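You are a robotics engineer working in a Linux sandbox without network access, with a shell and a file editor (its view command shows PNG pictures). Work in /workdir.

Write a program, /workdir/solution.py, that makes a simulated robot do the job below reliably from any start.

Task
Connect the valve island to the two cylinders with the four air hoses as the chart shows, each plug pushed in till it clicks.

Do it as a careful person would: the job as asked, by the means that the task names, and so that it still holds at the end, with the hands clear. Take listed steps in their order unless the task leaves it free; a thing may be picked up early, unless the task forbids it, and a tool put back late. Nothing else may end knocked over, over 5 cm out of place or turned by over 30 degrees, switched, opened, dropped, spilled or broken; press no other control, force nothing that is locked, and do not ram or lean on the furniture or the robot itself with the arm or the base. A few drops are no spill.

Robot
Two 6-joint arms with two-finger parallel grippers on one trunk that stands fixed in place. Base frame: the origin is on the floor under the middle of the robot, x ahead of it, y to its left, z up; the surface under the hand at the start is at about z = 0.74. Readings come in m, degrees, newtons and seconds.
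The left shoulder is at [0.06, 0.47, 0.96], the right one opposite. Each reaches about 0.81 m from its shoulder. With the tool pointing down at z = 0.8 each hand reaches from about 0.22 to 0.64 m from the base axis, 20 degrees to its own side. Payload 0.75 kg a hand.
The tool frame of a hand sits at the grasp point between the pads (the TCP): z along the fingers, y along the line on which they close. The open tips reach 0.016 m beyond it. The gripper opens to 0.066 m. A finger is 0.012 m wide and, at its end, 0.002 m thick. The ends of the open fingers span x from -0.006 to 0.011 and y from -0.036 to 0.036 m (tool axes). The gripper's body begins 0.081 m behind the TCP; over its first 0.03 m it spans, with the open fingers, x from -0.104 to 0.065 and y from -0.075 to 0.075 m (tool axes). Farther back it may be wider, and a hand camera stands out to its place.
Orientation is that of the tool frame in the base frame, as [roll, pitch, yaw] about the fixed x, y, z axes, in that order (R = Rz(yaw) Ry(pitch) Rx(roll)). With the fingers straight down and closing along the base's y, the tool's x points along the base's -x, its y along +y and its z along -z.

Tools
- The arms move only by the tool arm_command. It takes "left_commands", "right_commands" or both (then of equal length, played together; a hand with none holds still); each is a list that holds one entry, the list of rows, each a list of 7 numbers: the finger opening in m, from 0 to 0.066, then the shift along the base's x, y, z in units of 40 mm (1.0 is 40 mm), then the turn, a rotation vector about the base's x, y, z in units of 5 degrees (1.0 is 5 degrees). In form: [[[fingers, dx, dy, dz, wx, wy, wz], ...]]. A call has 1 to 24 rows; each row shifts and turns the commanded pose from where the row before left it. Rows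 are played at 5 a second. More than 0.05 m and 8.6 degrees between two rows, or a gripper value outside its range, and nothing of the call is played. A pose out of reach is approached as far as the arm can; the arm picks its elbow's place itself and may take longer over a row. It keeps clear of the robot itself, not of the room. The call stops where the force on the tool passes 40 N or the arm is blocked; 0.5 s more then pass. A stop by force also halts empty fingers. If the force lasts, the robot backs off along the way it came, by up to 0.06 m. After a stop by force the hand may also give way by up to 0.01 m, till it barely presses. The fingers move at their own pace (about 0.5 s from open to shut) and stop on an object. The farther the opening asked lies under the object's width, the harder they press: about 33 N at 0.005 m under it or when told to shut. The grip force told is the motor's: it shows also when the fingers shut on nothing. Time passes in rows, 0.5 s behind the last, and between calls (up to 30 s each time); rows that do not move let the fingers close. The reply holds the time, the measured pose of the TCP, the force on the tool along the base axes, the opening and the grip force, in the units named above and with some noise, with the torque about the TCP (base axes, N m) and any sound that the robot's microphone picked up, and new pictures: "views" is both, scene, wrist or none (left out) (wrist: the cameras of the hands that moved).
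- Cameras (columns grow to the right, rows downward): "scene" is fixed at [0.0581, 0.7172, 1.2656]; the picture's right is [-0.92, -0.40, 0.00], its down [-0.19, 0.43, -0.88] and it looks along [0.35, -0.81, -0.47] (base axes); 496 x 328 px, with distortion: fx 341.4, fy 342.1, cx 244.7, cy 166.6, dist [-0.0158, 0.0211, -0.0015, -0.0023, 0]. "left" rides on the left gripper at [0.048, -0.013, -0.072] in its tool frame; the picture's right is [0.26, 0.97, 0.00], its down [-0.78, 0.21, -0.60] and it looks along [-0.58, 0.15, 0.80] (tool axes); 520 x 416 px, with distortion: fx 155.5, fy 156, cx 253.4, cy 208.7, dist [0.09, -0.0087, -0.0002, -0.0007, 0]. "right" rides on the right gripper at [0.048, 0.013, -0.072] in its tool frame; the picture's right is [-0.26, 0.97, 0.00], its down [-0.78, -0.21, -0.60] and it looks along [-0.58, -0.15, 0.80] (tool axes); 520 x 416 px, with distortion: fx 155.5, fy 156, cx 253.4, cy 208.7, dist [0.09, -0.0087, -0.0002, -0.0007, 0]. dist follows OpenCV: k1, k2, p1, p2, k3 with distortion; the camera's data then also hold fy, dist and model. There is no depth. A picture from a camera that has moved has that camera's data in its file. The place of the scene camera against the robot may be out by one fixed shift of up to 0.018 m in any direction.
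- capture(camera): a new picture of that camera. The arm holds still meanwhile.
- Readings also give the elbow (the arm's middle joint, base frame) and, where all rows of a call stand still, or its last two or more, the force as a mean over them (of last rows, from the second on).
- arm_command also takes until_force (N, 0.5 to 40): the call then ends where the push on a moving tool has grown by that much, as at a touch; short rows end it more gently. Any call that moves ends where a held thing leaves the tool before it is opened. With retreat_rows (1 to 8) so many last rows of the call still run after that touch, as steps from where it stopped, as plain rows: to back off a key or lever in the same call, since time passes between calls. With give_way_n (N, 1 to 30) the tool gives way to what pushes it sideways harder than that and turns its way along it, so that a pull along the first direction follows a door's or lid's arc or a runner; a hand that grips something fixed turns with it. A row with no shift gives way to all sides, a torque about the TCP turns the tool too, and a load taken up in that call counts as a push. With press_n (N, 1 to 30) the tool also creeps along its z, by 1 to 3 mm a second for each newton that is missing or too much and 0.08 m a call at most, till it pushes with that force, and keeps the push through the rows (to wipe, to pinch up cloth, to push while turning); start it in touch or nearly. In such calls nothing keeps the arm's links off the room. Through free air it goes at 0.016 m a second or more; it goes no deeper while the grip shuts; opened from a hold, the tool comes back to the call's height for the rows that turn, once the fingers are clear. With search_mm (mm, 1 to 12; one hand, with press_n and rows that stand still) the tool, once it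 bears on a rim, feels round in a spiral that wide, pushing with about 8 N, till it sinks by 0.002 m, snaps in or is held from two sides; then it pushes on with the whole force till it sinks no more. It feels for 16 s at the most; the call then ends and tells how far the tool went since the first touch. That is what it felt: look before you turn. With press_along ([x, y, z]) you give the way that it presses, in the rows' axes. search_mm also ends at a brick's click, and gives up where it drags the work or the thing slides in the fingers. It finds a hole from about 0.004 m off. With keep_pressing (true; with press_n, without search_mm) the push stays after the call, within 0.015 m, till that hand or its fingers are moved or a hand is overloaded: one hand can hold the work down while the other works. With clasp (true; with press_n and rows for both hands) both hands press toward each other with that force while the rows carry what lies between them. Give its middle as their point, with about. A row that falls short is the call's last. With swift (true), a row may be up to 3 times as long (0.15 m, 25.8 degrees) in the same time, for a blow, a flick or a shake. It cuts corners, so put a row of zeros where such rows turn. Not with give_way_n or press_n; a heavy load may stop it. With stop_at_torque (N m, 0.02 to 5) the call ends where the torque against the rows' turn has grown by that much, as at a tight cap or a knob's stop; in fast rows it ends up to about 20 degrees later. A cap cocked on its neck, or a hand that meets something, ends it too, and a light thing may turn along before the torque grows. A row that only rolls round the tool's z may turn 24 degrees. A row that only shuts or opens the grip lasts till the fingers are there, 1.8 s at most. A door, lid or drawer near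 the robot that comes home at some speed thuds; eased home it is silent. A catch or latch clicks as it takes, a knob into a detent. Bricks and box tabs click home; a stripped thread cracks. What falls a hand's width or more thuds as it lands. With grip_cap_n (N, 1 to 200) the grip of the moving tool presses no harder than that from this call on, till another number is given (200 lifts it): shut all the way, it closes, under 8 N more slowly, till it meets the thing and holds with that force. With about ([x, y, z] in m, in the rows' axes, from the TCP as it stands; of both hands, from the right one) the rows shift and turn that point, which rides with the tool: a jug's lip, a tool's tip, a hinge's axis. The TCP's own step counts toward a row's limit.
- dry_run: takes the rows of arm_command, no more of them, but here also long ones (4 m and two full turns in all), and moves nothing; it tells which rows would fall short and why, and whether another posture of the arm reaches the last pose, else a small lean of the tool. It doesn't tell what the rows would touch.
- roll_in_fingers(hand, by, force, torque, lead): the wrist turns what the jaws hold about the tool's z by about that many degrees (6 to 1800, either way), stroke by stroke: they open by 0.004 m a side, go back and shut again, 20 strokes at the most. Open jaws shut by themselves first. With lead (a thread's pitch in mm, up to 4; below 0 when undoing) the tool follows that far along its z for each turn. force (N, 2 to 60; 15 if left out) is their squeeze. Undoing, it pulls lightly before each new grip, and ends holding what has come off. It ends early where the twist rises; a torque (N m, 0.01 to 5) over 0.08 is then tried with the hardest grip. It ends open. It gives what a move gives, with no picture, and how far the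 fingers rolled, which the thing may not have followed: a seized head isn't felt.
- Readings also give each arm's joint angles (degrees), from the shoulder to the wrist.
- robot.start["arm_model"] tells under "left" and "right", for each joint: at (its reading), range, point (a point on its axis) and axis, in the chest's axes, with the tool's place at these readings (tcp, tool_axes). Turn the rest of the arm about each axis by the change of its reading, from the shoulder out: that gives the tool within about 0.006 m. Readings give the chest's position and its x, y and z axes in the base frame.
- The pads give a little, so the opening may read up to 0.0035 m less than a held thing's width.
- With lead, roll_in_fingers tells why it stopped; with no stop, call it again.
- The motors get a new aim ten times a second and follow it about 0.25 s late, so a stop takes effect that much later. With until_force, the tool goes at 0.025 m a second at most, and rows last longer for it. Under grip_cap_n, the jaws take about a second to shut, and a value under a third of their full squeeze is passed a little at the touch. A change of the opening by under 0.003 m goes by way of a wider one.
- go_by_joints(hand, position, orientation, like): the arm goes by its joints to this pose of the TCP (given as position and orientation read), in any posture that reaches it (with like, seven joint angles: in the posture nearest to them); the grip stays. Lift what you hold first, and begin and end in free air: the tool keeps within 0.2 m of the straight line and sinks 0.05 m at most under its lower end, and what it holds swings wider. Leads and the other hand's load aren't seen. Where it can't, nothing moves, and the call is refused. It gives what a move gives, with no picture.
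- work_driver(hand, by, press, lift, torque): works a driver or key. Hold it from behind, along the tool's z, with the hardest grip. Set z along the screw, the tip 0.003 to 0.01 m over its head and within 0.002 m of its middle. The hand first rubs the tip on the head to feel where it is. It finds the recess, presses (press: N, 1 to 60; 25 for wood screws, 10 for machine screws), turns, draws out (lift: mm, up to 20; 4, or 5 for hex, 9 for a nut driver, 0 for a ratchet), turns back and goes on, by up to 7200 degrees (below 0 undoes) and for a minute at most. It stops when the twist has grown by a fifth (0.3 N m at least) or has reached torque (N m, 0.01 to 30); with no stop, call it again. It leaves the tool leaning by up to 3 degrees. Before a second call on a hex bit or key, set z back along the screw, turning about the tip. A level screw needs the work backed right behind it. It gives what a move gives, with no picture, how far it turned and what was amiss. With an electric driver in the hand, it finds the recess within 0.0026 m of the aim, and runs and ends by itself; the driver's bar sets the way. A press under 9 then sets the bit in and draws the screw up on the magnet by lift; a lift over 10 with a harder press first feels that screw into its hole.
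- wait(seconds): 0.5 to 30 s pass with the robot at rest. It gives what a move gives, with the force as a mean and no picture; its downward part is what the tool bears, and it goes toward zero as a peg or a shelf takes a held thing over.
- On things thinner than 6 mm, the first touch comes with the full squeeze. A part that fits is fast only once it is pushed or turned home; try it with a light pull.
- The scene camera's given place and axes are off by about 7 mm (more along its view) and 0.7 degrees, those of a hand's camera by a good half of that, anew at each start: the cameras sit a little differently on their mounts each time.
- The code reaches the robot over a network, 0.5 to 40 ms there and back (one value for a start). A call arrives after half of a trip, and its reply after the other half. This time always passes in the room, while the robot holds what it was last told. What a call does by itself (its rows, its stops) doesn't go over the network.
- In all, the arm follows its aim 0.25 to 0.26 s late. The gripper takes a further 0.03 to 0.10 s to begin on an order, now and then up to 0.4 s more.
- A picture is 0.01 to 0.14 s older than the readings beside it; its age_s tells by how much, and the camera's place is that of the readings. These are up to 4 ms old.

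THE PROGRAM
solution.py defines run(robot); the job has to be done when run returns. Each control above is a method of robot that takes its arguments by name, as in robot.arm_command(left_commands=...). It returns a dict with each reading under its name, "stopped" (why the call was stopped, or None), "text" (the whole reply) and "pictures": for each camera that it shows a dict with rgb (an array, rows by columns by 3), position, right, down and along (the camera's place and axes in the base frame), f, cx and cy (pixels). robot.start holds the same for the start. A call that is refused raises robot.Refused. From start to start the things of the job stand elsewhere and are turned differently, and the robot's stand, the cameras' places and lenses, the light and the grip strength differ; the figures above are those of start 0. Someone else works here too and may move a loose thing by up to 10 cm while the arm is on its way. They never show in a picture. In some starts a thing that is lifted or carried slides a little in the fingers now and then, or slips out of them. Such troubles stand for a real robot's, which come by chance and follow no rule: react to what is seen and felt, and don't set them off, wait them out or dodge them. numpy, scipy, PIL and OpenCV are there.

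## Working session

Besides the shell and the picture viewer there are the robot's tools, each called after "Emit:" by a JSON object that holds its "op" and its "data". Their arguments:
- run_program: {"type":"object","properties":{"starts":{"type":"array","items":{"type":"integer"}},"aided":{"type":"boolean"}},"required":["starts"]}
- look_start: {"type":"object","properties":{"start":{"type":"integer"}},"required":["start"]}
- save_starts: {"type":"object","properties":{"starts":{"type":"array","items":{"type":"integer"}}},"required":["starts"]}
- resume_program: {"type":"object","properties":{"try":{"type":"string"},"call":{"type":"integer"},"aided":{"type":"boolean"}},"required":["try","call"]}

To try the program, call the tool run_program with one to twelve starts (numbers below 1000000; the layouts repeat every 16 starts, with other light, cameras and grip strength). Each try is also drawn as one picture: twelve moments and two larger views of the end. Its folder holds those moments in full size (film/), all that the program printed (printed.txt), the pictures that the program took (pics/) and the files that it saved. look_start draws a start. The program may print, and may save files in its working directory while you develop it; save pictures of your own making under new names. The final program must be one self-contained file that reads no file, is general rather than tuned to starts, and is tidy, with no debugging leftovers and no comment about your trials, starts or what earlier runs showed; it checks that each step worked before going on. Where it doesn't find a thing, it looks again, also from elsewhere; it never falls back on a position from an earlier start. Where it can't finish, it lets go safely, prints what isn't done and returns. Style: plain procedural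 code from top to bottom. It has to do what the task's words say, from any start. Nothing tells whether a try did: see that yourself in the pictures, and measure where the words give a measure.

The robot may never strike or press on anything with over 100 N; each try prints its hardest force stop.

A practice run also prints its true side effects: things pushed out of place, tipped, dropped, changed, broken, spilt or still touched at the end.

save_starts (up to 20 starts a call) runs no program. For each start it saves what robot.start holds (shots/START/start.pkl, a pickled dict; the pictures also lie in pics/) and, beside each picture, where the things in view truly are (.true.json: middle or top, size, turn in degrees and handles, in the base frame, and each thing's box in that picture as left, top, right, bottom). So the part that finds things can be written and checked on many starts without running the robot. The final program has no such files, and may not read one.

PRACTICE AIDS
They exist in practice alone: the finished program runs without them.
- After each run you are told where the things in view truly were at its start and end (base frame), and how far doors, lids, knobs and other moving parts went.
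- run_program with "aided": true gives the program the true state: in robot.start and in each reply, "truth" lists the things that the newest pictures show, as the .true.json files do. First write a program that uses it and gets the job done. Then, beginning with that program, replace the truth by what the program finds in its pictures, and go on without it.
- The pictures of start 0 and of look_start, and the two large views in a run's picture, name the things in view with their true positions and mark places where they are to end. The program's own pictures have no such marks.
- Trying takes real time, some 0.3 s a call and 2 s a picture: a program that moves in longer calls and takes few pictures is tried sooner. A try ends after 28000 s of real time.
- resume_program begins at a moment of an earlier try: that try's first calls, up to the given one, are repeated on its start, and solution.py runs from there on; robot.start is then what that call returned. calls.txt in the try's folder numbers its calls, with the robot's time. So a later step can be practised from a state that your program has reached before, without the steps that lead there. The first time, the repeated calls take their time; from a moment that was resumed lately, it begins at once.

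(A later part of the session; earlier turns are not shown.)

```bash
cd /workdir; cat src/c_see.py src/d_plug.py
```

```text
# ---------------------------------------------------------------- the fingers

FINGER_X = 0.0025       # middle of a finger along the tool's x
FINGER_END = 0.016      # its end along the tool's z
# Sections of a finger: height above its end, front, rear, inner and outer face.
FINGER_SECTIONS = MM * np.array([(0, -5, 5, 0, 1), (39, -12.3, 12.3, 0, 18), (56, -23, 18, 5.5, 21),
                                 (67.5, -28.5, 28, 7, 22.5), (95, -22, 12.5, 10, 25.5)])
# The ends of a finger's front edge, as far up as it can meet the face of a port.
FINGER_FRONT = np.array([[FINGER_X - 0.005, 0, FINGER_END], [FINGER_X - 0.0224, 0, FINGER_END - 0.05]])


def finger_marks(opening):
    marks, run = [], 0.028
    for side in (1, -1):
        front = np.array([FINGER_X - 0.005, side * opening / 2, FINGER_END])
        rear = front + 0.010 * X
        outer = rear + side * 0.0008 * Y
        marks += [segment(front, rear, 8, Z, DARK)[1:-1],
                  segment(front, front + run * np.array([-0.204, 0, -1]), 16, -X, DARK)[1:],
                  segment(outer, outer + run * np.array([0.204, side * 0.424, -1]), 16,
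                          X + 0.3 * side * Y, DARK)[1:]]
    return np.vstack(marks)


def locate_camera(views):
    """Where the camera truly sits on its hand, from the open fingers in several pictures."""
    view = dict(views[0], grey=np.mean([v["grey"] for v in views], axis=0))
    marks = finger_marks(view["opening"])
    shifts = lattice(*[np.arange(-20, 21, 2) * MM] * 3)
    shift = shifts[contrast(view, marks, marks[:, :3] - shifts[:, None], 2).argmax()]
    shift, _ = fit_outline(view, lambda s: placed(marks, -s, np.eye(3)), shift, np.zeros(3),
                           np.full(3, 6 * MM), (4, 2, 1.5))
    return view["eye"] + shift


def hide(view, sections):
    """Strikes a solid off the picture; it is given as a chain of convex sections in the tool's frame."""
    pixels = (project(view, sections) * 16).astype(np.int32)
    for pair in zip(pixels, pixels[1:]):
        cv2.fillConvexPoly(view["clear"], cv2.convexHull(np.vstack(pair)), 0, cv2.LINE_8, 4)


def hide_fingers(view):
    steps = np.arange(0, len(FINGER_SECTIONS) - 0.99, 0.5)
    sections = np.array([np.interp(steps, np.arange(len(column)), column) for column in FINGER_SECTIONS.T]).T
    for side in (1, -1):
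        hide(view, np.array([lattice(FINGER_X + np.linspace(front, rear, 3),
                                     side * (view["opening"] / 2 + np.linspace(inner, outer, 3)),
                                     [FINGER_END - up]) for up, front, rear, inner, outer in sections]))
    view["clear"] = cv2.erode(view["clear"], np.ones((3, 3), np.uint8))


# ---------------------------------------------------------------- the rig

PLATE_FRONT, PLATE_BACK, PLATE_END, PLATE_TOP = -0.004, 0.108, 0.469, 0.010
BLOCK_TOP = 0.080
RING_X, RING_RADIUS = -0.0015, 0.00725


def port_centre(name):
    return np.array([RING_X, PORT_Y[name], PORT_Z])


def ring_marks(name, count):
    angle = np.arange(count) * 2 * np.pi / count
    outward = np.c_[np.zeros(count), np.cos(angle), np.sin(angle)]
    return np.c_[port_centre(name) + RING_RADIUS * outward, np.cross(X, outward), outward,
                 np.full(count, RING)]


def block_marks():
    marks = []
    blocks = [(0.0, 0.095)] + [(y, 0.0198) for y in PORT_Y.values() if abs(y) > 0.1]
    for y, half in blocks:
        count = int(half / 0.005)
        marks += [segment((0, y - half, PLATE_TOP), (0, y + half, PLATE_TOP), count, Z, DARK),
                  segment((0, y - half, BLOCK_TOP), (0, y + half, BLOCK_TOP), count, Z, STEP)]
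        marks += [segment((0, y + k * half, PLATE_TOP), (0, y + k * half, BLOCK_TOP), 6, k * Y, STEP)
                  for k in (1, -1)]
    for k in (1, -1):
        corner = (PLATE_BACK, k * PLATE_END, PLATE_TOP)
        marks += [segment((PLATE_FRONT, k * PLATE_END, PLATE_TOP), corner, 8, k * Y, DARK),
                  segment((PLATE_BACK, k * 0.41, PLATE_TOP), corner, 4, X + Z, DARK)]
    return np.vstack(marks)


EDGE_MARKS = segment((PLATE_FRONT, -PLATE_END, 0), (PLATE_FRONT, PLATE_END, 0), 120, -X - Z, DARK)


def rig_marks(ports):
    return np.vstack([EDGE_MARKS, block_marks()] + [ring_marks(name, 16) for name in ports])


def edge_share(support):
    """How much of the plate's front edge, as far as it is in sight, was found."""
    edge = support[:len(EDGE_MARKS)]
    return np.nansum(edge) / max(np.isfinite(edge).sum(), 10)


def seen_from(marks, place, axes):
    """Marks of the rig's frame in the frame of a tool that stands at place with these axes."""
    return np.c_[(marks[:, :3] - place) @ axes, marks[:, 3:6] @ axes, marks[:, 6:9] @ axes, marks[:, 9]]


def refine_in_rig(view, marks, start, prior, spread, reaches):
    """The tool's place and axes in the rig's frame, and the support of each mark."""
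    values = np.r_[start[0], turn_between(prior[1], start[1])]
    values, support = fit_outline(
        view, lambda v: seen_from(marks, v[:3], turn(v[3:]) @ prior[1]), values,
        np.r_[prior[0], 0, 0, 0], np.array(spread), reaches)
    return (values[:3], turn(values[3:]) @ prior[1]), support


def search_rig(view, marks, prior, slack):
    """Finds the plate's front edge, then the rings above it; slack is how far off the prior may be."""
    place, axes = prior
    trials = lattice(np.arange(-1, 1.001, 0.02) * (0.7 * slack + 0.15 * np.hypot(place[0], place[2])),
                     np.arange(-15, 15.1, 1.0) * DEG)
    turns = Rotation.from_rotvec(trials[:, 1:] * Z).as_matrix() @ axes
    moved = (EDGE_MARKS[::2, :3] - place - trials[:, :1, None] * X) @ turns
    _, normal, _, _ = responses(view, seen_from(EDGE_MARKS[::2], place, axes), 1)
    pixels = project(view, moved)
    inside, outside = (sample(view["grey"], pixels + k * normal) for k in (-2, 2))
    far = np.minimum(outside, sample(view["grey"], pixels + 7 * normal))
    seen = in_sight(view, pixels)
    best = (np.clip((far - inside) / (far + inside + 10), -0.1, 0.45) * seen).sum(1).argmax()
    start = (place + trials[best, 0] * X, turns[best])
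    start, _ = refine_in_rig(view, EDGE_MARKS, start, start, [0.01, 1e-4, 1e-4, 1e-3, 1e-3, 0.05], (4, 2))

    # Each lean of the hand puts that edge elsewhere on the table; the rings tell which is right.
    eye = view["eye"]
    ends = unit(seen_from(segment((PLATE_FRONT, start[0][1] - 0.1, 0), (PLATE_FRONT, start[0][1] + 0.1, 0), 2, Z, DARK), *start)[:, :3] - eye)
    blue = cv2.GaussianBlur(view["blue"], (0, 0), 1.5)
    rings = np.array([ring_marks(name, 6)[:, :3] for name in PORT_Y])
    centres = rings.mean(1, keepdims=True)
    spots = np.concatenate([rings, centres + 2.2 * (rings - centres)], axis=1)
    slides = np.arange(-slack, slack, 0.002)
    found = []
    for lean in lattice(np.arange(-9, 9.1, 1.5) * DEG, np.arange(-9, 9.1, 1.5) * DEG, [0]):
        tool = turn(lean) @ start[1]
        lines, origin = ends @ tool.T, tool @ eye + place[2] * Z
        near, far = origin - lines * (origin[2] / lines[:, 2:])
        square = turn(np.arctan2(far[0] - near[0], far[1] - near[1]) * Z)
        at = np.array([PLATE_FRONT - (square @ near)[0], place[1], place[2]])
        moved = (spots - at - slides[:, None, None, None] * Y) @ (square @ tool)
        pixels = project(view, moved)
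        colour = sample(blue, pixels)
        score = np.clip(np.minimum(colour[..., :6].mean(-1), 2 * colour[..., :6].min(-1) - colour[..., 6:].min(-1))
                        - colour[..., 6:].mean(-1), 0, 0.05)
        score = (np.sqrt(score) * in_sight(view, pixels[..., 0, :])).sum(1)
        found.append((score.max(), at + slides[score.argmax()] * Y, square @ tool))
    found.sort(key=lambda f: -f[0])
    spread = [slack / 2 + 0.002] * 2 + [0.003] + [0.07] * 3
    fits = [refine_in_rig(view, marks, f[1:], prior, spread, (5, 3, 2, 1.5)) for f in found[:4]]
    return max(fits, key=lambda f: np.nansum(f[1]))



# ---------------------------------------------------------------- plugs
# A plug's own frame: the origin in its middle, x toward the nipple, a flat of the hexagon up.

TIP, HEX_FRONT, HEX_REAR, HEX_CORNER, HEX_FLAT = 0.024, 0.010, -0.012, 0.009, 0.0078
BOOT = [(-0.024, 0), (-0.024, 0.0045), (-0.020, 0.0066), (HEX_REAR, 0.0066), (HEX_REAR, 0)]
NIPPLE = [(HEX_FRONT, 0), (HEX_FRONT, 0.003), (0.0225, 0.003), (TIP, 0.002), (TIP, 0)]
HEXAGON = np.array([turn(k * 60 * DEG * X) @ Y for k in range(7)])
COLOUR_KIND = {"blue": BLUE, "yellow": YELLOW}


def turned_outline(profile, eye, kind):
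    """Silhouette marks of a convex turned shape; the profile lists (x, radius) back to front."""
    profile = np.array(profile)
    runs = np.diff(profile, axis=0)
    slopes = np.arctan2(-runs[:, 1], runs[:, 0])
    across = np.hypot(eye[1], eye[2])
    spots = []
    for corner, run, slope in zip(profile, runs, slopes):
        count = int(run[0] / 0.002)
        for x, radius in corner + (np.arange(count)[:, None] + 0.5) / max(count, 1) * run:
            height = (radius - np.tan(slope) * (eye[0] - x)) / across
            if abs(height) < 1:
                spots += [(x, radius, slope, k * np.arccos(height)) for k in (1, -1)]
    for (x, radius), low, high in zip(profile[1:-1], slopes[:-1], slopes[1:]):
        for angle in (np.arange(24) + 0.5) * np.pi / 12:
            slope = np.arctan((radius - across * np.cos(angle)) / (eye[0] - x))
            if low <= slope <= high:
                spots.append((x, radius, slope, angle))
    x, radius, slope, angle = np.array(spots).T[:, :, None]
    up = unit(eye * [0, 1, 1])
    radial = np.cos(angle) * up + np.sin(angle) * np.cross(X, up)
    points, outward = x * X + radius * radial, np.sin(slope) * X + np.cos(slope) * radial
    return np.c_[points, unit(np.cross(outward, eye - points)), outward, np.full(len(points), kind)]


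def off_axis(marks, eye, x):
    """How far from the plug's axis the sight line to each mark passes the plane at x."""
    share = (x - marks[:, :1]) / (eye[0] - marks[:, :1])
    crossing = marks[:, :3] + share * (eye - marks[:, :3])
    return np.where(share[:, 0] >= 0, np.hypot(crossing[:, 1], crossing[:, 2]), np.inf)


def plug_marks(colour, eye):
    """The edges of a plug that show from the eye, both in the plug's frame."""
    boot, nipple = turned_outline(BOOT, eye, COLOUR_KIND[colour]), turned_outline(NIPPLE, eye, STEP)
    beside_hose = np.abs(boot[:, :3] @ unit(np.cross(X, eye))) > 0.004
    before_hexagon = (eye[0] < HEX_REAR) | (off_axis(boot, eye, HEX_REAR) > HEX_CORNER)
    marks = [boot[(beside_hose | (boot[:, 0] == HEX_REAR)) & before_hexagon],
             nipple[off_axis(nipple, eye, HEX_FRONT) > HEX_CORNER]]
    corners = HEX_CORNER * HEXAGON
    normals = unit(corners[:-1] + corners[1:])
    facing = normals @ eye > HEX_FLAT + 0.12 * np.linalg.norm(eye)
    for i in range(6):
        if facing[i] or facing[i - 1]:
            marks.append(segment(corners[i] + HEX_REAR * X, corners[i] + HEX_FRONT * X, 8,
                                 unit(corners[i]), STEP))
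        if facing[i]:
            marks.append(segment(corners[i] + HEX_FRONT * X, corners[i + 1] + HEX_FRONT * X, 5,
                                 X + normals[i], STEP))
    return np.vstack(marks)


def placed(marks, place, axes):
    return np.c_[marks[:, :3] @ axes.T + place, marks[:, 3:6] @ axes.T, marks[:, 6:9] @ axes.T, marks[:, 9]]


def fit_plug(view, colour, start, prior, spread, reaches):
    """Fits a plug in the tool's frame; spread is along and about the prior's axes."""
    def pose(v):
        return prior[0] + prior[1] @ v[:3], prior[1] @ turn(v[3:])

    values = np.r_[(start[0] - prior[0]) @ prior[1], turn_between(np.eye(3), prior[1].T @ start[1])]
    for part in (reaches[:-2], reaches[-2:]):
        place, axes = pose(values)
        marks = plug_marks(colour, (view["eye"] - place) @ axes)
        values, support = fit_outline(view, lambda v: placed(marks, *pose(v)), values, np.zeros(6),
                                      np.array(spread), part)
    metal = marks[:, 9] == STEP
    support = np.nan_to_num(support)
    return {"colour": colour, "pose": pose(values), "boot": support[~metal].mean(), "metal": support[metal].mean(),
            "tip": support[marks[:, 0] > 0.02].sum() / 8, "marks": placed(marks, *pose(values)), "support": support}


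# Spots around the middle of a boot, in mm along and across: boot, hose, hexagon, bare mat.
END_SPOTS = np.array([(2, 0), (1, 4.5), (1, -4.5), (-2, 4.5), (-2, -4.5), (-4, 0), (-12, 0), (-20, 0),
                      (8, 0), (12, 0), (16, 0), (22, 0), (9, 5), (9, -5),
                      (0, 12), (0, -12), (-14, 8), (-14, -8)]) * MM


def find_ends(view, place, axes, colour, span):
    """Loose plugs in a picture taken with the tool at this place and these axes in the rig's frame."""
    cell = 1.5 * MM
    steps = np.arange(-span, span, cell)
    ground = (lattice(steps, steps, [HEX_FLAT]) + place * [1, 1, 0]).reshape(len(steps), -1, 3)
    local = (ground - place) @ axes
    pixels = project(view, local)
    seen = (in_sight(view, pixels) & (unit(local - view["eye"]) @ axes[2] < -0.45)).astype(np.float32)
    paint = np.clip((sample(view[colour], pixels) - 0.05) / 0.17, 0, 1) * seen
    spots = np.argwhere(cv2.blur(paint, (5, 5)) > 0.55)
    if not len(spots):
        return []
    yaws = np.arange(36) * 10 * DEG
    cos, sin = np.cos(yaws)[:, None], np.sin(yaws)[:, None]
    along, across = END_SPOTS.T / cell
    where = spots[:, None, None, ::-1] + np.stack([sin * along + cos * across, cos * along - sin * across], -1)
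    tint = sample(paint, where)
    score = (0.25 * (tint[..., :6].mean(-1) + tint[..., :6].min(-1))
             + 0.25 * (tint[..., 6:8].mean(-1) + tint[..., 6:8].max(-1))
             - tint[..., 8:14].mean(-1) - 0.5 * tint[..., 14:].mean(-1) - 3 * (1 - sample(seen, where).mean(-1)))
    ends = []
    while score.max() > 0.6:
        i, k = np.unravel_index(score.argmax(), score.shape)
        shape = score[i, k]
        score[np.linalg.norm(spots - spots[i], axis=1) * cell < 0.012] = 0
        fits = []
        for yaw in yaws[k] + np.array([0, -10, 10, -20, 20]) * DEG:
            lying = turn(yaw * Z)
            guess = ((ground[tuple(spots[i])] + 0.016 * lying[:, 0] - place) @ axes, axes.T @ lying)
            spread = [0.005, 0.005, 0.004 if place[2] < 0.06 else 0.001, 0.02, 0.02, 0.2]
            fits.append(fit_plug(view, colour, guess, guess, spread, (4, 3, 2, 1.5)))
        end = max(fits, key=lambda f: f["boot"] + f["metal"])
        heading = axes @ end["pose"][1][:, 0]
        end.update(at=place + axes @ end["pose"][0], yaw=np.arctan2(heading[1], heading[0]),
                   quality=shape + end["boot"] + end["metal"])
        ends.append(end)
    return ends
```

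```bash
cd /workdir; cat dev/tr.py dev/k2.py dev/sm.py dev/ss.py dev/T.py; cat dev/t20.py dev/t21.py; ls runs | tail -20; python dev/tr.py 020 1 0 130 "rig ["
```

```text
# tr.py run start lo hi [maxlen]: trace with weak detections dropped
import sys,re
a=sys.argv; lo,hi=int(a[3]),int(a[4]); skip=a[5].split(',') if len(a)>5 else []
for l in open(f'/workdir/runs/{a[1]}_start{a[2]}/trace.txt'):
    m=re.match(r'\[(\d+)\]',l)
    if m and lo<=int(m[1])<=hi and not any(k in l for k in skip):
        l=re.sub(r' [by]\([^)]*q(0\.\d|1\.[0-5]) m[^)]*\)','',l.rstrip()); l=re.sub(r' +',' ',l).replace('[ ','[').replace(' ]',']')
        l=l.replace('(the readings are from after the stop); the commanded pose is now the measured one','').replace('the force on the tool passed its limit at','')
        print(l[:230])
exec(open('/workdir/dev/T.py').read())
np.set_printoptions(precision=1,suppress=True,linewidth=200)
run,s,h,lo,hi=sys.argv[1:6]; L=log(run,s)
for i in range(int(lo),int(hi)+1):
    r=L[i]
    if r.get('shot'): continue
    c=fake(L,i); a=c[h]; q=joints_now(a); qa=inverse(a,r['aims'][h],q); _,J=forward(a,q)
    W=np.r_[r[h+'_contact_force'],r[h+'_moment']]
    print(i,'t%.1f'%r['time_s'],'p',np.array(r[h+'_position'])*1000,'dp',(r['aims'][h][0]-r[h+'_position'])*1000,'lag',(qa-q)/DEG,'tau',-J.T@W,'F',W[:3],(r['stopped'] or '')[:60][28:])
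# sm.py run start lo hi [tags] [box] [scale] [cols]
exec(open('/workdir/dev/T.py').read())
a=sys.argv[1:]+[None]*8; L=log(a[0],a[1]); box=eval(a[5]) if a[5] else None
sheet([draw(i,m,v,box,float(a[6] or 1),a[8]) for i,m,v in marked(L,a[4].split(',') if a[4] and a[4]!='all' else None,int(a[2]),int(a[3]))],int(a[7] or 3),'/workdir/v/a.png')
# ss.py run start[,start..] [filter] [cols]: scene snapshots
import sys,glob,cv2,numpy as np
sys.path.insert(0,'/workdir/dev')
from vw import sheet
a=sys.argv[1:]+['','']
ims=[]
for s in a[1].split(','):
    for f in sorted(glob.glob(f'/workdir/runs/{a[0]}_start{s}/s_*.png')):
        if any(k in f.split('/')[-1] for k in a[2].split(',')):
            im=cv2.imread(f)[60:,40:400]; im=(255*(im/255.)**0.75).astype(np.uint8)
            cv2.putText(im,s+' '+f.split('/')[-1][2:-4],(4,14),0,.45,(0,255,255),1); ims.append(im)
sheet(ims,int(a[3] or 4),'/workdir/v/b.png')
import sys,glob,pickle,os
sys.path.insert(0,'/workdir/dev')
from vw import sheet
for f in sorted(glob.glob('/workdir/src/[a-z]_*.py')): exec(compile(''.join(l if not l.rstrip().endswith('#DBG') else '\n' for l in open(f)),f,'exec'))
np.set_printoptions(precision=2,suppress=True,linewidth=200)
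def log(run,s=None):
    g=sorted(glob.glob(f'/workdir/runs/{run}_start{"*" if s is None else s}/log.pkl'))[0]; return pickle.load(open(g,'rb'))
def survey(s): return log('01[45]',s)
def show(view,marks=None,sup=None,box=None,s=2,g=0.7,text='',pts=None):
    im=view['lens']['rgb'][::-1,::-1,::-1]; H,W=im.shape[:2]
    x0,y0,x1,y1=box or (0,0,W,H)
    im=(255*(im[y0:y1,x0:x1]/255.)**g).astype(np.uint8)
    im=cv2.resize(im,None,fx=s,fy=s,interpolation=cv2.INTER_CUBIC)
    def P(p): return (int(round(((W-1-p[0]-x0+.5)*s-.5)*16)),int(round(((H-1-p[1]-y0+.5)*s-.5)*16)))
    if marks is not None:
        for i,p in enumerate(project(view,marks[:,:3])):
            c=(0,255,0) if sup is None else (255,0,255) if np.isnan(sup[i]) else (0,int(255*min(1,sup[i]*1.5)),int(255*(1-sup[i])))
            cv2.circle(im,P(p),16 if s<3 else 20,c,-1,cv2.LINE_AA,4)
    if pts is not None:
        for p in pts: cv2.circle(im,P(p),64,(0,0,255),1,cv2.LINE_AA,4)
    cv2.putText(im,text,(4,14),0,.45,(0,255,255),1); return im
def marked(L,tags=None,lo=0,hi=9999):
    for i,r in enumerate(L):
        for m in r.get('marks',[]):
            if (tags is None or m['tag'] in tags) and lo<=i<=hi:
                v=make_view(r,m['hand']); v['eye']=m['eye']; hide_fingers(v); yield i,m,v
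def draw(i,m,v,box=None,s=1,bare=False):
    if 'marks' in m: mk,su=m['marks'],m['support']
    elif 'support' in m: mk,su=seen_from(RIG_MARKS,*m['pose']),m['support']
    else: mk=su=None
    return show(v,None if bare else mk,su,box=box,s=s,text=f"{i} {m['tag']} {m['hand']}")

class FakeRobot: pass
def fake(L,i=0):
    r=FakeRobot(); r.start=L[0]; c=new_cell(r); c['reply']=L[i]; return c
exec(open('/workdir/dev/T.py').read())
import re
def close_cases(run,starts):
    for s in starts:
        L=log(run,s); tr=open(f'/workdir/runs/{run}_start{s}/trace.txt').read().splitlines()
        for k,l in enumerate(tr):
            m=re.match(r'\[(\d+)\]\s+down \[(.*?)\] F\[(.*?)\]',l)
            if not m: continue
            n=int(m[1]); t=[x for x in tr[:k] if ' take ' in x][-1]; colour=t.split()[3]; at=np.array(re.search(r'take \w+ \[(.*?)\]',t)[1].split(),float)*MM
            i,mk,v=list(marked(L,['ends'],n-8,n))[-1]
            yield s,n,i,mk,v,colour,at,np.array(m[2].split(),float),np.array(m[3].split(),float),L
if __name__=='__main__':
  rows=[]
  for s,n,i,mk,v,colour,at,off,F,L in close_cases('020',(0,1,2,5,8,13)):
    place,axes=mk['now']
    es=[e for e in find_ends(v,place,axes,colour,0.07) if np.linalg.norm((e['at']-at)[:2])<0.013 and e['quality']>1.7]
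    if not es: continue
    e=min(es,key=lambda e:np.linalg.norm(e['at']-at)); true=e['at'][2]/MM+off[2]
    eye=place+axes@v['eye']; res=[]
    for dz in (-8,-4,0,4,8,12):
        p=eye+(e['at']-eye)*(HEX_FLAT+dz*MM-eye[2])/(e['at'][2]-eye[2])
        g=((p-place)@axes, axes.T@turn(e['yaw']*Z))
        f=fit_plug(v,colour,g,g,[0.005,0.005,0.008,0.02,0.02,0.2],(3,2,1.5,1.5))
        res.append((f['boot']+f['metal'],(place+axes@f['pose'][0])[2]/MM))
    b=max(res); rows.append((e['at'][2]/MM,b[1],true))
    print(s,n,mk['hand'][0],colour[0],(at[:2]/MM).round(),'old %.1f new %.1f true %.1f Fz %d'%(*rows[-1],F[2]),'|',' '.join('%.1f:%.2f'%(z,q) for q,z in res))
  r=np.array(rows); print('old',(r[:,0]-r[:,2]).mean(),(r[:,0]-r[:,2]).std(),'new',(r[:,1]-r[:,2]).mean(),(r[:,1]-r[:,2]).std(),'none',(7.8-r[:,2]).mean(),r[:,2].std())
exec(open('/workdir/dev/T.py').read())
import re
def held_cases(run,starts):
    for s in starts:
        L=log(run,s); tr=open(f'/workdir/runs/{run}_start{s}/trace.txt').read().splitlines()
        last=None; g=None; prior=None
        for k,l in enumerate(tr):
            n=re.match(r'\[(\d+)\]',l)
            if not n: continue
            n=int(n[1])
            if 'grasped' in l: prior=('g',np.array(re.search(r'grasped \[(.*?)\]',l)[1].split(),float)*MM)
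            if ' held [' in l:
                last=list(marked(L,['held'],n,n))[0]; lp=prior; prior=('h',last[1]['pose'])
            if ' seen ' in l and 'TRUE' in l and last:
                i,mk,v=list(marked(L,['rig'],n,n))[-1]; r=L[i]; p=read_pose(r,mk['hand'])[0]
                t=min([t for t in r['truth'] if t['name']=='hose plug'],key=lambda t:np.linalg.norm(t['centre']-p))
                y,e=np.radians(t['yaw']),np.radians(t['tilt']-90)
                ax=np.array([-np.sin(y)*np.cos(e),np.cos(y)*np.cos(e),np.sin(e)]); ax*=np.sign(ax[0])
                c=np.array(t['centre'],float); off=np.array([0.465 if c[0]<0.46 else 0.515,round(c[1]-PORT_Y[mk['port']],2),TABLE])
                hv=make_view(L[last[0]],mk['hand']); hv['eye']=last[1]['eye']
                yield dict(s=s,n=last[0],view=hv,old=last[1],prior=lp,fit=mk['fit'],c=c-off,ax=ax,port=mk['port'],hand=mk['hand']); last=None
def errs(c,pose):
    place,axes=c['fit']; m,f=pose
    return np.r_[(place+axes@(m+TIP*f[:,0])-c['c']-TIP*c['ax'])/MM, np.degrees((axes@f[:,0]-c['ax'])[2])]
if __name__=='__main__':
    C=list(held_cases('020',(0,1,2,5,8,13)))+list(held_cases('018',(0,1,2,8)))
    pickle.dump(C,open('/workdir/dev/held.pkl','wb'))
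    for k,c in enumerate(C):
        place,axes=c['fit']; m=axes.T@(c['c']-place); a=axes.T@c['ax']; o=c['old']
        print(k,c['s'],c['n'],c['hand'][0],c['port'],'true',(m/MM).round(1),'%.0f'%np.degrees(np.arcsin(a[2])),'old',(o['pose'][0]/MM).round(1),'%.0f'%np.degrees(np.arcsin(o['pose'][1][2,0])),'err',errs(c,o['pose']).round(1),'tip %.1f'%o['tip'],'w%.1f'%(c['view']['opening']/MM))
015_start13
015_start14
015_start15
015_start8
015_start9
016_start0
017_start0
017_start2
017_start8
018_start0
018_start1
018_start2
018_start8
019_start0
020_start0
020_start1
020_start13
020_start2
020_start5
020_start8
[2] right sees b(-149 -250 8.0 y-87 q2.7 m0.8) y(-192 -233 8.1 y-84 q2.8 m0.9)
[3] right sees b(-32 -370 7.7 y-82 q2.6 m0.8) b(-147 -250 8.1 y-85 q2.5 m0.8) y(-110 -187 7.9 y-89 q2.3 m0.6)
[4] right sees b(-150 -265 7.9 y-88 q2.5 m0.8) y(-194 -246 8.2 y-86 q2.7 m0.9)
[4] right take yellow [-194.5 -246.1 8.2] -86.7 room [30. 30.]
[7] right sees y(-193 -244 12.4 y-87 q2.5 m0.6)
[10] down [0.1 0.4 1.5] F[-5 -6 18] lean 0
[12] grasped [-1.1 0. 11.3] off [-0.1 0.6 1.8] 0.0166
[15] left sees b(-165 324 7.6 y92 q2.8 m0.9) b(-57 204 7.7 y86 q2.7 m0.9) y(-76 384 7.8 y86 q2.7 m0.8) y(-215 175 7.6 y95 q2.2 m0.8)
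[15] drawn 0.41 y(-215 175 7.6 y95 q2.2 m0.8) [array([30., 30.])]
[22] left sees y(-213 170 7.0 y93 q2.2 m0.8)
[22] left take yellow [-213.3 170.7 7.] 93.5 room [30. 30.]
[24] left sees y(-215 172 3.7 y92 q2.3 m0.4)
[26] down [-0.3 0.9 -3.2] F[-4 7 6] lean 8
[28] grasped [0.1 -0. 12.9] off [-0.3 0.8 -3.1] 0.0163
[31] left held [-0.2 0.1 12.4] tilt 20.0 yaw 1.0 roll -9 boot 0.86 metal 0.88 tip 1.69 w 16.3 clear 6.61
[31] try 1B 0 0 roll -0
[36] seen [-7.8 0.1 -0.2] TRUE [458. 0. 0.] yaw 0 pitch 0
[38] ready [-4.2 -0.3 -0.2]
[39] touch [2.2 -0.1 -0.3]
[40] push 5 [4.2 0.1 -0.1] F[-12 9 2] 0.0163 False
[41] push 8 [7. 0.3 0.1] F[-13 7 1] 0.0163 False
[42] push 12 [8.7 0.4 0.5] F[-21 11 2] 0.0163 False
[43] push 15 [13.1 0.5 0.9] F[-20 8 0] 0.0161 True
[43] RESULT 1B
[49] left sees b(-163 331 7.7 y92 q2.7 m0.8) b(-58 214 7.8 y85 q2.7 m0.8) y(-74 390 7.9 y85 q2.0 m0.7)
[50] left sees b(-160 323 7.1 y90 q2.8 m0.9) y(-68 377 7.4 y82 q2.6 m0.8)
[50] left take blue [-160.6 323.3 7.1] 90.2 room [30. 30.]
[52] left sees b(-162 321 4.9 y89 q2.6 m0.7)
[56] down [0.2 -0.5 0.1] F[-2 0 19] lean 0
[58] grasped [-1.9 0. 11.5] off [0.5 -1.2 0.5] 0.0165
[61] right sees b(-149 -163 8.2 y-84 q2.7 m0.8) b(-33 -374 7.7 y-84 q2.3 m0.7) y(-111 -194 7.9 y-93 q2.5 m0.6) y(-186 -429 7.5 y-77 q2.5 m0.6) y(-97 58 7.7 y84 q1.7 m0.4)
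[61] drawn 0.41 b(-149 -163 8.2 y-84 q2.7 m0.8) [array([30., 30.])]
[68] right sees b(-151 -172 8.2 y-85 q2.7 m0.8) y(-112 -204 7.6 y-94 q2.5 m0.6)
[68] right take blue [-151.6 -172. 8.2] -85.7 room [30. 30.]
[70] right sees b(-151 -174 8.7 y-85 q2.1 m0.5)
[74] down [1.1 1. 5.] F[-10 -10 21] lean 0
[76] grasped [-2.2 -0. 11.6] off [1.1 1.6 5.2] 0.0166
[79] right held [2.7 -0.1 9.3] tilt 19.2 yaw -1.0 roll 1 boot 0.90 metal 0.85 tip 1.17 w 16.6 clear 2.9
[79] try 2A 0 0 roll 0
[84] seen [-7.2 0.2 0.5] TRUE [459. 0. 1.] yaw 0 pitch 0
[86] ready [-4.6 0.5 0.2]
[87] touch [1.4 0.1 -0.4]
[88] push 5 [3.1 0.1 -0.6] F[-12 -9 0] 0.0166 False
[89] push 8 [6.8 0.1 -0.5] F[-8 0 -2] 0.0166 False
[90] push 12 [8.5 0.2 -0.7] F[-21 -9 -3] 0.0166 False
[91] push 15 [9.7 0.5 -1.] F[-24 -12 -1] 0.0166 False
[92] push 18 [13.5 0.7 -0.9] F[-25 -10 0] 0.0166 True
[92] RESULT 2A
[98] left sees b(-60 214 7.6 y86 q2.6 m0.8) y(-79 393 7.9 y85 q2.7 m0.9) y(-77 48 7.7 y45 q1.6 m0.2)
[99] right sees b(-32 -373 7.6 y-83 q2.8 m0.9) b(-63 3 7.7 y-62 q1.7 m0.1) y(-111 -194 8.2 y-92 q2.8 m0.9)
[99] drawn 0.41 y(-111 -194 8.2 y-92 q2.8 m0.9) [array([30., 30.])]
[100] right sees y(-114 -201 8.1 y-93 q2.6 m0.8)
[100] right take yellow [-114.4 -202. 8.1] -93.4 room [30. 30.]
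[103] right sees y(-113 -200 12.3 y-94 q2.6 m0.6)
[105] down [0.6 0.4 1.2] F[-8 -6 15] lean 0
[107] grasped [-1. -0. 11.2] off [0.5 0.3 1.5] 0.0165
[110] right held [-0.7 -0. 10.8] tilt 19.5 yaw -0.6 roll 1 boot 0.87 metal 0.73 tip 1.43 w 16.6 clear 6.57
[110] try 2B 0 0 roll 0
[117] seen [-7.1 0.1 0.9] TRUE [459. 0. 1.] yaw 0 pitch 0
[119] ready [-3.7 -0.4 -0.]
[120] touch [1.3 0.3 -0.1]
[121] push 5 [3.5 0.4 -0.2] F[-10 -5 0] 0.0166 False
[122] push 8 [6.7 0.3 -0.] F[-13 -5 -3] 0.0165 False
[123] push 12 [8.7 0.8 -0.3] F[-22 -9 -2] 0.0165 False
[124] push 15 [13.2 0.7 -0.2] F[-23 -6 -3] 0.0165 True
[124] RESULT 2B
[130] right sees b(-32 -370 7.7 y-83 q2.6 m0.8) y(-8 -12 7.8 y-67 q1.7 m0.4)
```

```bash
cd /workdir; python dev/tr.py 020 1 130 700 "rig [,sees" | cut -c1-170; python dev/tr.py 020 13 0 700 "rig [,sees" | cut -c1-170
```

```text
[131] right take blue [-37.1 -382.9 7.6] -85.5 room [30. 30.]
[135] down [0.4 -0.2 2.2] F[-12 -2 22] lean 11
[137] grasped [-0.7 -0. 14.2] off [0. 0. 2.5] 0.0163
[140] drawn 0.41 b(-58 177 7.6 y89 q2.7 m0.8) [array([30., 30.])]
[147] left take blue [-54.1 171.5 7.6] 88.5 room [30. 30.]
[151] down [1.1 -0.8 -0.3] F[-3 2 7] lean -0
[153] grasped [-2.1 0. 11.7] off [1. -1.6 -0.5] 0.0166
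[156] left held [-1.2 0.1 10.9] tilt 17.6 yaw 0.2 roll 0 boot 0.91 metal 0.79 tip 1.58 w 16.5 clear 5.71
[156] try 1A 0 0 roll -0
[162] seen [-7.5 -0.3 0.2] TRUE [459. 0. 1.] yaw 0 pitch 0
[163] ready [-5.1 -0. 0.2]
[164] touch [1.1 0.5 0.1]
[165] push 5 [3.4 0.6 0.3] F[-12 7 0] 0.0165 False
[166] push 8 [6.7 0.5 0.4] F[-12 5 0] 0.0165 False
[167] push 12 [8. 0.4 0.3] F[-20 9 1] 0.0165 False
[168] push 15 [12.4 0.8 0.9] F[-22 6 -2] 0.0166 True
[168] RESULT 1A
[175] left take blue [-193.7 434.2 7.9] 82.6 room [30. 30.]
[179] down [0.1 -0.9 0.2] F[-10 2 35] lean 0
[181] grasped [-1.6 0. 11.5] off [-0.1 -1.1 0.5] 0.0164
[184] left held [1. 0. 10.7] tilt 20.9 yaw 1.0 roll 7 boot 0.95 metal 0.81 tip 1.38 w 16.4 clear 4.8
[184] try GATE OUT 0 0 roll -0
[194] seen [-6.6 -1.9 1.4] TRUE [459. -2. 2.] yaw 0 pitch 0
[196] ready [-4.1 -0.2 -0.6]
[197] touch [0.9 0.4 -0.5]
[198] push 5 [3.2 0.2 -0.4] F[-9 4 1] 0.0164 False
[199] push 8 [6.2 0.3 -0.3] F[-11 3 -1] 0.0164 False
[200] push 12 [8.4 0.8 -0.] F[-18 5 0] 0.0163 False
[201] push 15 [13.1 0.9 0.1] F[-19 4 -1] 0.0163 True
[201] RESULT GATE OUT
[208] right take blue [-113.5 -422.9 7.8] -85.3 room [30. 30.]
[213] down [1.1 -0.5 2.2] F[-12 -1 28] lean 0
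[215] grasped [0.2 -0. 10.8] off [1.5 -0.6 2.6] 0.0146
[218] right held [0.4 -0.2 10.1] tilt 18.1 yaw -0.9 roll 30 boot 0.94 metal 0.77 tip 1.40 w 14.6 clear 4.38
[218] try PUSHER OUT 0 0 roll 0
[226] seen [-7. -0.5 1.5] TRUE [457. -1. 3.] yaw 0 pitch 0
[231] ready [-3.8 -0.5 -0.4]
[232] touch [2.2 -0.9 -0.5]
[233] push 5 [4.6 -0.1 -1.] F[-7 -2 -1] 0.0146 False
[234] push 8 [8. 0.2 -0.6] F[-9 -1 -2] 0.0146 False
[235] push 12 [9.7 0.3 -1.3] F[-16 -2 -2] 0.0146 False
[236] push 15 [11.2 0.4 -1.] F[-25 -6 0] 0.0146 False
[237] push 18 [15.3 0.7 -1.2] F[-25 -2 -4] 0.0146 True
[237] RESULT PUSHER OUT
[244] right take yellow [-220.9 -354.9 8.3] -63.9 room [30. 30.]
[249] stopped: stopped in row 6 (right hand):  41 N 
[249] down [0.3 -0.3 4.7] F[-2 0 5] lean -7
[251] grasped [-0.4 -0. 12.9] off [2.6 0.8 3.6] 0.0165
[254] right held [1.6 -0.2 10.5] tilt 13.4 yaw 0.2 roll 3 boot 0.93 metal 0.71 tip 1.51 w 16.5 clear -0.575
[254] FAILED the plug sat badly in the fingers
[269] right take yellow [-189. -365.4 8.1] -66.9 room [30. 30.]
[273] stopped: stopped in row 6 (right hand):  41 N 
[273] down [0.5 0.8 5.3] F[4 2 -4] lean 0
[275] grasped [-0.9 -0. 11.2] off [-0.1 0.3 5.7] 0.0146
[278] right held [2.7 -0. 9.6] tilt 17.3 yaw -0.8 roll 28 boot 0.90 metal 0.72 tip 1.20 w 14.6 clear 1.33
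[278] try PUSHER IN 0 0 roll 0
[287] seen [-7.1 0.1 -0.2] TRUE [463. -1.8 -2.8] yaw -2 pitch -2
[292] ready [-5. 1.1 -0.9]
[293] touch [-4.7 0.8 -3.1]
[294] push 5 [-4.7 0.5 -3.1] F[-2 4 -7] 0.0146 False
[295] push 8 [-4.5 0.1 -2.4] F[-10 2 -8] 0.0146 False
[298] right held [3. -0. 9.4] tilt 16.8 yaw -0.5 roll 29 boot 0.92 metal 0.78 tip 1.58 w 14.6 clear 0.634
[298] try PUSHER IN 0 0.8 roll 0
[309] seen [-8.2 -1.6 -2.2] TRUE [462. -3.8 -4.3] yaw -2 pitch -3
[314] ready [-3.8 1.2 0.5]
[315] touch [-4.9 -2.7 -3.6]
[316] push 5 [-4.9 -2.7 -2.1] F[2 3 -6] 0.0144 False
[317] push 8 [-4.8 -2.7 -1.8] F[-7 1 -7] 0.0144 False
[320] right held [3.1 -0. 9.2] tilt 16.8 yaw -0.1 roll 30 boot 0.93 metal 0.78 tip 1.53 w 14.6 clear 0.49
[320] FAILED the plug sat badly in the fingers
[337] right take yellow [-184.5 -373. 7.8] -67.4 room [30. 30.]
[345] stopped: stopped in row 6 (right hand):  46 N 
[345] down [-2.6 -1.5 3.1] F[-2 1 7] lean 0
[347] grasped [0.8 0. 10.6] off [-2.9 -2.7 3.5] 0.0146
[350] right held [3.4 -0.1 9.] tilt 18.4 yaw -0.8 roll 29 boot 0.89 metal 0.82 tip 1.45 w 14.4 clear 1.44
[350] try PUSHER IN 0 0 roll 0
[359] seen [-7.5 -1.1 -0.6] TRUE [461. -1. -0.6] yaw 0 pitch 1
[364] ready [-3.2 -0.1 1.3]
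[365] touch [0.2 0.7 -0.7]
[366] push 5 [1.2 0.8 -0.7] F[-9 0 2] 0.0146 False
[367] push 8 [3.3 0.8 -0.5] F[-11 -1 -1] 0.0146 False
[368] push 12 [5. 0.9 -0.7] F[-14 -1 -2] 0.0146 False
[369] push 15 [6.4 0.9 -0.8] F[-20 -2 0] 0.0146 False
[370] push 18 [9.1 1. -1.] F[-27 -2 -2] 0.0146 False
[371] stopped: stopped in row 3 (right hand):  40 N 
[371] push 20 [8.7 0.7 -0.8] F[-4 -1 3] 0.0144 False
[374] right held [3.7 -0.1 8.7] tilt 19.6 yaw 0.0 roll 30 boot 0.93 metal 0.88 tip 1.45 w 14.6 clear 1.71
[374] try PUSHER IN 0 0.8 roll 0
[381] seen [-8.5 0.3 -0.4] TRUE [461.9 -2.3 -2.3] yaw -3 pitch -3
[386] ready [-2.5 0.8 1.3]
[387] touch [1.7 1. 1.1]
[388] push 5 [3.1 1.3 1.1] F[-17 -3 6] 0.0146 False
[389] push 8 [4. 1.5 0.9] F[-21 -3 8] 0.0146 False
[390] push 12 [7.1 1.3 0.9] F[-20 -1 2] 0.0146 True
[390] RESULT PUSHER IN
[398] left take yellow [-64. 404.2 7.9] 65.3 room [30. 30.]
[402] down [-0.2 -0.8 0.6] F[-12 1 23] lean 0
[404] grasped [-1.8 0. 11.5] off [-0.5 -1.1 0.8] 0.0165
[407] left held [-0. 0. 10.5] tilt 20.8 yaw 1.3 roll 5 boot 0.82 metal 0.72 tip 1.46 w 16.5 clear 5.74
[407] try GATE IN 0 0 roll -0
[420] seen [-10. -0.5 -3.3] TRUE [454. -0.8 -2.7] yaw -2 pitch 3
[425] ready [-4.6 -0.1 -2.1]
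[426] touch [1.2 -0.5 -0.7]
[427] push 5 [3.6 0.5 0.] F[-7 2 0] 0.0146 False
[428] push 8 [5.5 0.5 0.2] F[-10 2 2] 0.0146 False
[429] push 12 [8.5 1.1 0.4] F[-12 1 1] 0.0146 False
[430] push 15 [10. 1.3 0.2] F[-20 3 1] 0.0146 False
[431] push 18 [11.1 1.8 0.4] F[-24 3 2] 0.0146 False
[432] push 20 [15. 1.6 0.4] F[-27 3 2] 0.0146 True
[432] RESULT GATE IN
[3] right take yellow [-202.7 -260.2 7.6] -88.3 room [30. 30.]
[8] down [0.4 -1.8 1.8] F[-6 -4 21] lean 0
[10] grasped [1.6 -0. 10.3] off [0.3 -2.3 2.] 0.0166
[13] drawn 0.41 y(-219 178 8.0 y91 q2.3 m0.7) [array([30., 30.])]
[21] left take yellow [-213.5 177.7 7.9] 91.4 room [30. 30.]
[26] down [0.2 -0.3 0.3] F[2 -3 15] lean 0
[28] grasped [-2.2 -0. 11.6] off [-1.3 -1.6 0.2] 0.0168
[31] left held [-0.7 0. 10.7] tilt 17.2 yaw 0.6 roll -0 boot 0.77 metal 0.78 tip 1.46 w 16.8 clear 4.91
[31] try 1B 0 0 roll -20
[37] seen [-7.2 -0.7 -0.4] TRUE [508. -51. 0.4] yaw 0 pitch 1
[42] ready [-4.2 0.5 -0.5]
[43] touch [-0.5 -2.5 1.9]
[44] push 5 [-0.2 -3. 1.5] F[-7 2 3] 0.0168 False
[45] push 8 [-0.1 -3. 1.2] F[-2 -7 -5] 0.0166 False
[48] left held [-0.6 0. 10.3] tilt 16.2 yaw 0.3 roll 0 boot 0.79 metal 0.80 tip 1.43 w 16.6 clear 3.79
[48] try 1B 0 0.8 roll -20
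[55] seen [-7.1 -0.2 0.8] TRUE [508. -50. 2.4] yaw 0 pitch 1
[57] ready [-3.6 -0.4 0.2]
[58] touch [1.4 0.2 -1.]
[59] push 5 [3.8 0. -1.2] F[-15 10 0] 0.0166 False
[60] push 8 [7.5 0.4 0.4] F[-17 10 -1] 0.0166 False
[61] push 12 [9.3 -0.2 0.4] F[-24 12 2] 0.0166 False
[62] push 15 [11.1 -0.4 0.1] F[-25 12 1] 0.0168 False
[63] push 18 [13.6 -0.2 -0.] F[-25 12 1] 0.0168 False
[64] push 20 [16. -0.6 -0.2] F[-21 7 2] 0.0166 False
[65] push 22 [16.5 -0.6 -0.4] F[-31 18 4] 0.0168 False
[66] stopped: stopped in row 2 (left hand):  40 N 
[66] push 24 [16.5 0.2 -1.] F[0 0 2] 0.0166 False
[69] left held [5.5 0.2 9.2] tilt 15.3 yaw -0.4 roll 33 boot 0.84 metal 0.29 tip 0.00 w 14.7 clear -3.11
[69] FAILED the plug sat badly in the fingers
[87] drawn 0.41 y(-195 175 7.7 y89 q2.5 m0.6) [array([30., 15.])]
[88] left take yellow [-186. 178.2 8.6] 90.2 room [30. 15.4]
[95] down [0.8 -0.1 1.4] F[-2 1 14] lean 0
[97] grasped [-1.5 0. 11.3] off [0.8 -0.8 1.3] 0.0168
[100] left held [-0.4 0. 11.9] tilt 13.6 yaw 0.0 roll 2 boot 0.82 metal 0.70 tip 1.48 w 16.6 clear 1.83
[100] try 1B 0 0 roll -20
[106] seen [-7.3 1.2 -0.9] TRUE [509. -49. 0.] yaw 0 pitch 0
[109] ready [-3.3 0.1 0.5]
[110] touch [0.7 0.8 -0.2]
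[111] push 5 [2.9 -0.1 -0.1] F[-15 10 0] 0.0166 False
[112] push 8 [6.9 0.3 0.6] F[-14 6 -1] 0.0166 False
[113] push 12 [8.7 -0.2 1.2] F[-25 12 2] 0.0166 False
[114] push 15 [11.2 -0.4 0.2] F[-26 13 0] 0.0168 False
[115] push 18 [14. -0.6 0.] F[-28 15 1] 0.0166 False
[116] push 20 [14.2 -0.6 -0.1] F[-31 17 3] 0.0166 False
[117] push 22 [14.3 -0.7 -0.3] F[-34 20 5] 0.0166 False
[118] stopped: stopped in row 2 (left hand):  40 N 
[118] push 24 [14. 0.1 -0.6] F[-4 5 2] 0.0166 False
[121] left held [4.7 0.1 11.3] tilt 13.4 yaw -0.4 roll 6 boot 0.98 metal 0.77 tip 1.63 w 16.6 clear -3.37
[121] FAILED the plug sat badly in the fingers
[138] drawn 0.41 y(-192 179 7.8 y89 q2.4 m0.7) [array([30. , 23.3])]
[139] left take yellow [-186.7 179.8 8.7] 89.3 room [30. 23.]
[145] down [-0. -0.7 0.2] F[-4 5 10] lean 0
[147] grasped [-1.8 0. 11.4] off [0.1 -1.1 0.2] 0.0166
[150] left held [-0.2 -0. 10.6] tilt 19.6 yaw 0.8 roll -0 boot 0.76 metal 0.75 tip 0.85 w 16.8 clear 6.04
[150] try 1B 0 0 roll -20
[156] seen [-7.6 1.2 -0.5] TRUE [507. -49. 1.3] yaw 0 pitch 3
[158] ready [-3.3 -0. -0.4]
[159] touch [1.2 0.5 -1.7]
[160] push 5 [2.6 -0.1 -1.4] F[-12 8 -1] 0.0166 False
[161] push 8 [4.8 -0.1 -1.3] F[-8 -1 0] 0.0166 False
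[162] push 12 [9.2 0.2 0.8] F[-15 2 0] 0.0166 False
[163] push 15 [11.4 -0.3 0.] F[-23 12 2] 0.0166 False
[164] push 18 [14.3 -0.6 0.1] F[-23 12 2] 0.017 False
[165] push 20 [18.3 -0.3 0.3] F[-24 10 0] 0.0168 False
[166] push 22 [18.6 -0.6 -0.1] F[-32 20 6] 0.0168 False
[167] stopped: stopped in row 2 (left hand):  40 N 
[167] push 24 [18.2 0.1 -0.6] F[-3 5 1] 0.0166 False
[170] left held [8. 0.3 8.4] tilt 19.0 yaw -0.4 roll -1 boot 0.95 metal 0.84 tip 1.51 w 16.8 clear -2.59
[170] FAILED the plug sat badly in the fingers
[187] drawn 0.41 y(-189 180 7.9 y90 q2.3 m0.7) [array([30. , 20.2])]
[188] left take yellow [-185.4 181.2 8.7] 89.5 room [30. 21.]
[193] down [-1. -1.3 0.5] F[1 0 11] lean 0
[195] grasped [-2. -0. 11.5] off [-1.7 -1.3 0.8] 0.0168
[198] left held [-1. 0.1 11.1] tilt 12.7 yaw 0.2 roll 2 boot 0.79 metal 0.70 tip 1.46 w 16.6 clear 1.47
[198] try 1B 0 0 roll -20
[203] seen [-6.2 -0.4 -1.] TRUE [509. -49.6 0.] yaw 1 pitch 0
[204] ready [-4.3 0.1 0.2]
[205] touch [0.5 -0.2 0.5]
[206] push 5 [3.9 -0.3 -0.5] F[-10 4 1] 0.0166 False
[207] push 8 [7.4 0.1 0.6] F[-18 10 -1] 0.0166 False
[208] push 12 [9.1 -0.2 0.7] F[-15 2 0] 0.0166 False
[209] push 15 [9.9 -0.6 0.6] F[-26 14 1] 0.0166 False
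[210] push 18 [13.2 -0.5 0.5] F[-26 14 0] 0.0166 False
[211] push 20 [14.2 -0.5 -0.] F[-31 17 2] 0.0165 False
[212] stopped: stopped in row 2 (left hand):  40 N 
[212] push 22 [14. 0.4 -0.4] F[-6 7 1] 0.0163 False
[215] left held [3.3 0.1 10.7] tilt 5.7 yaw 0.9 roll 30 boot 0.96 metal 0.68 tip 1.61 w 14.7 clear -8.7
[215] FAILED the plug sat badly in the fingers
```

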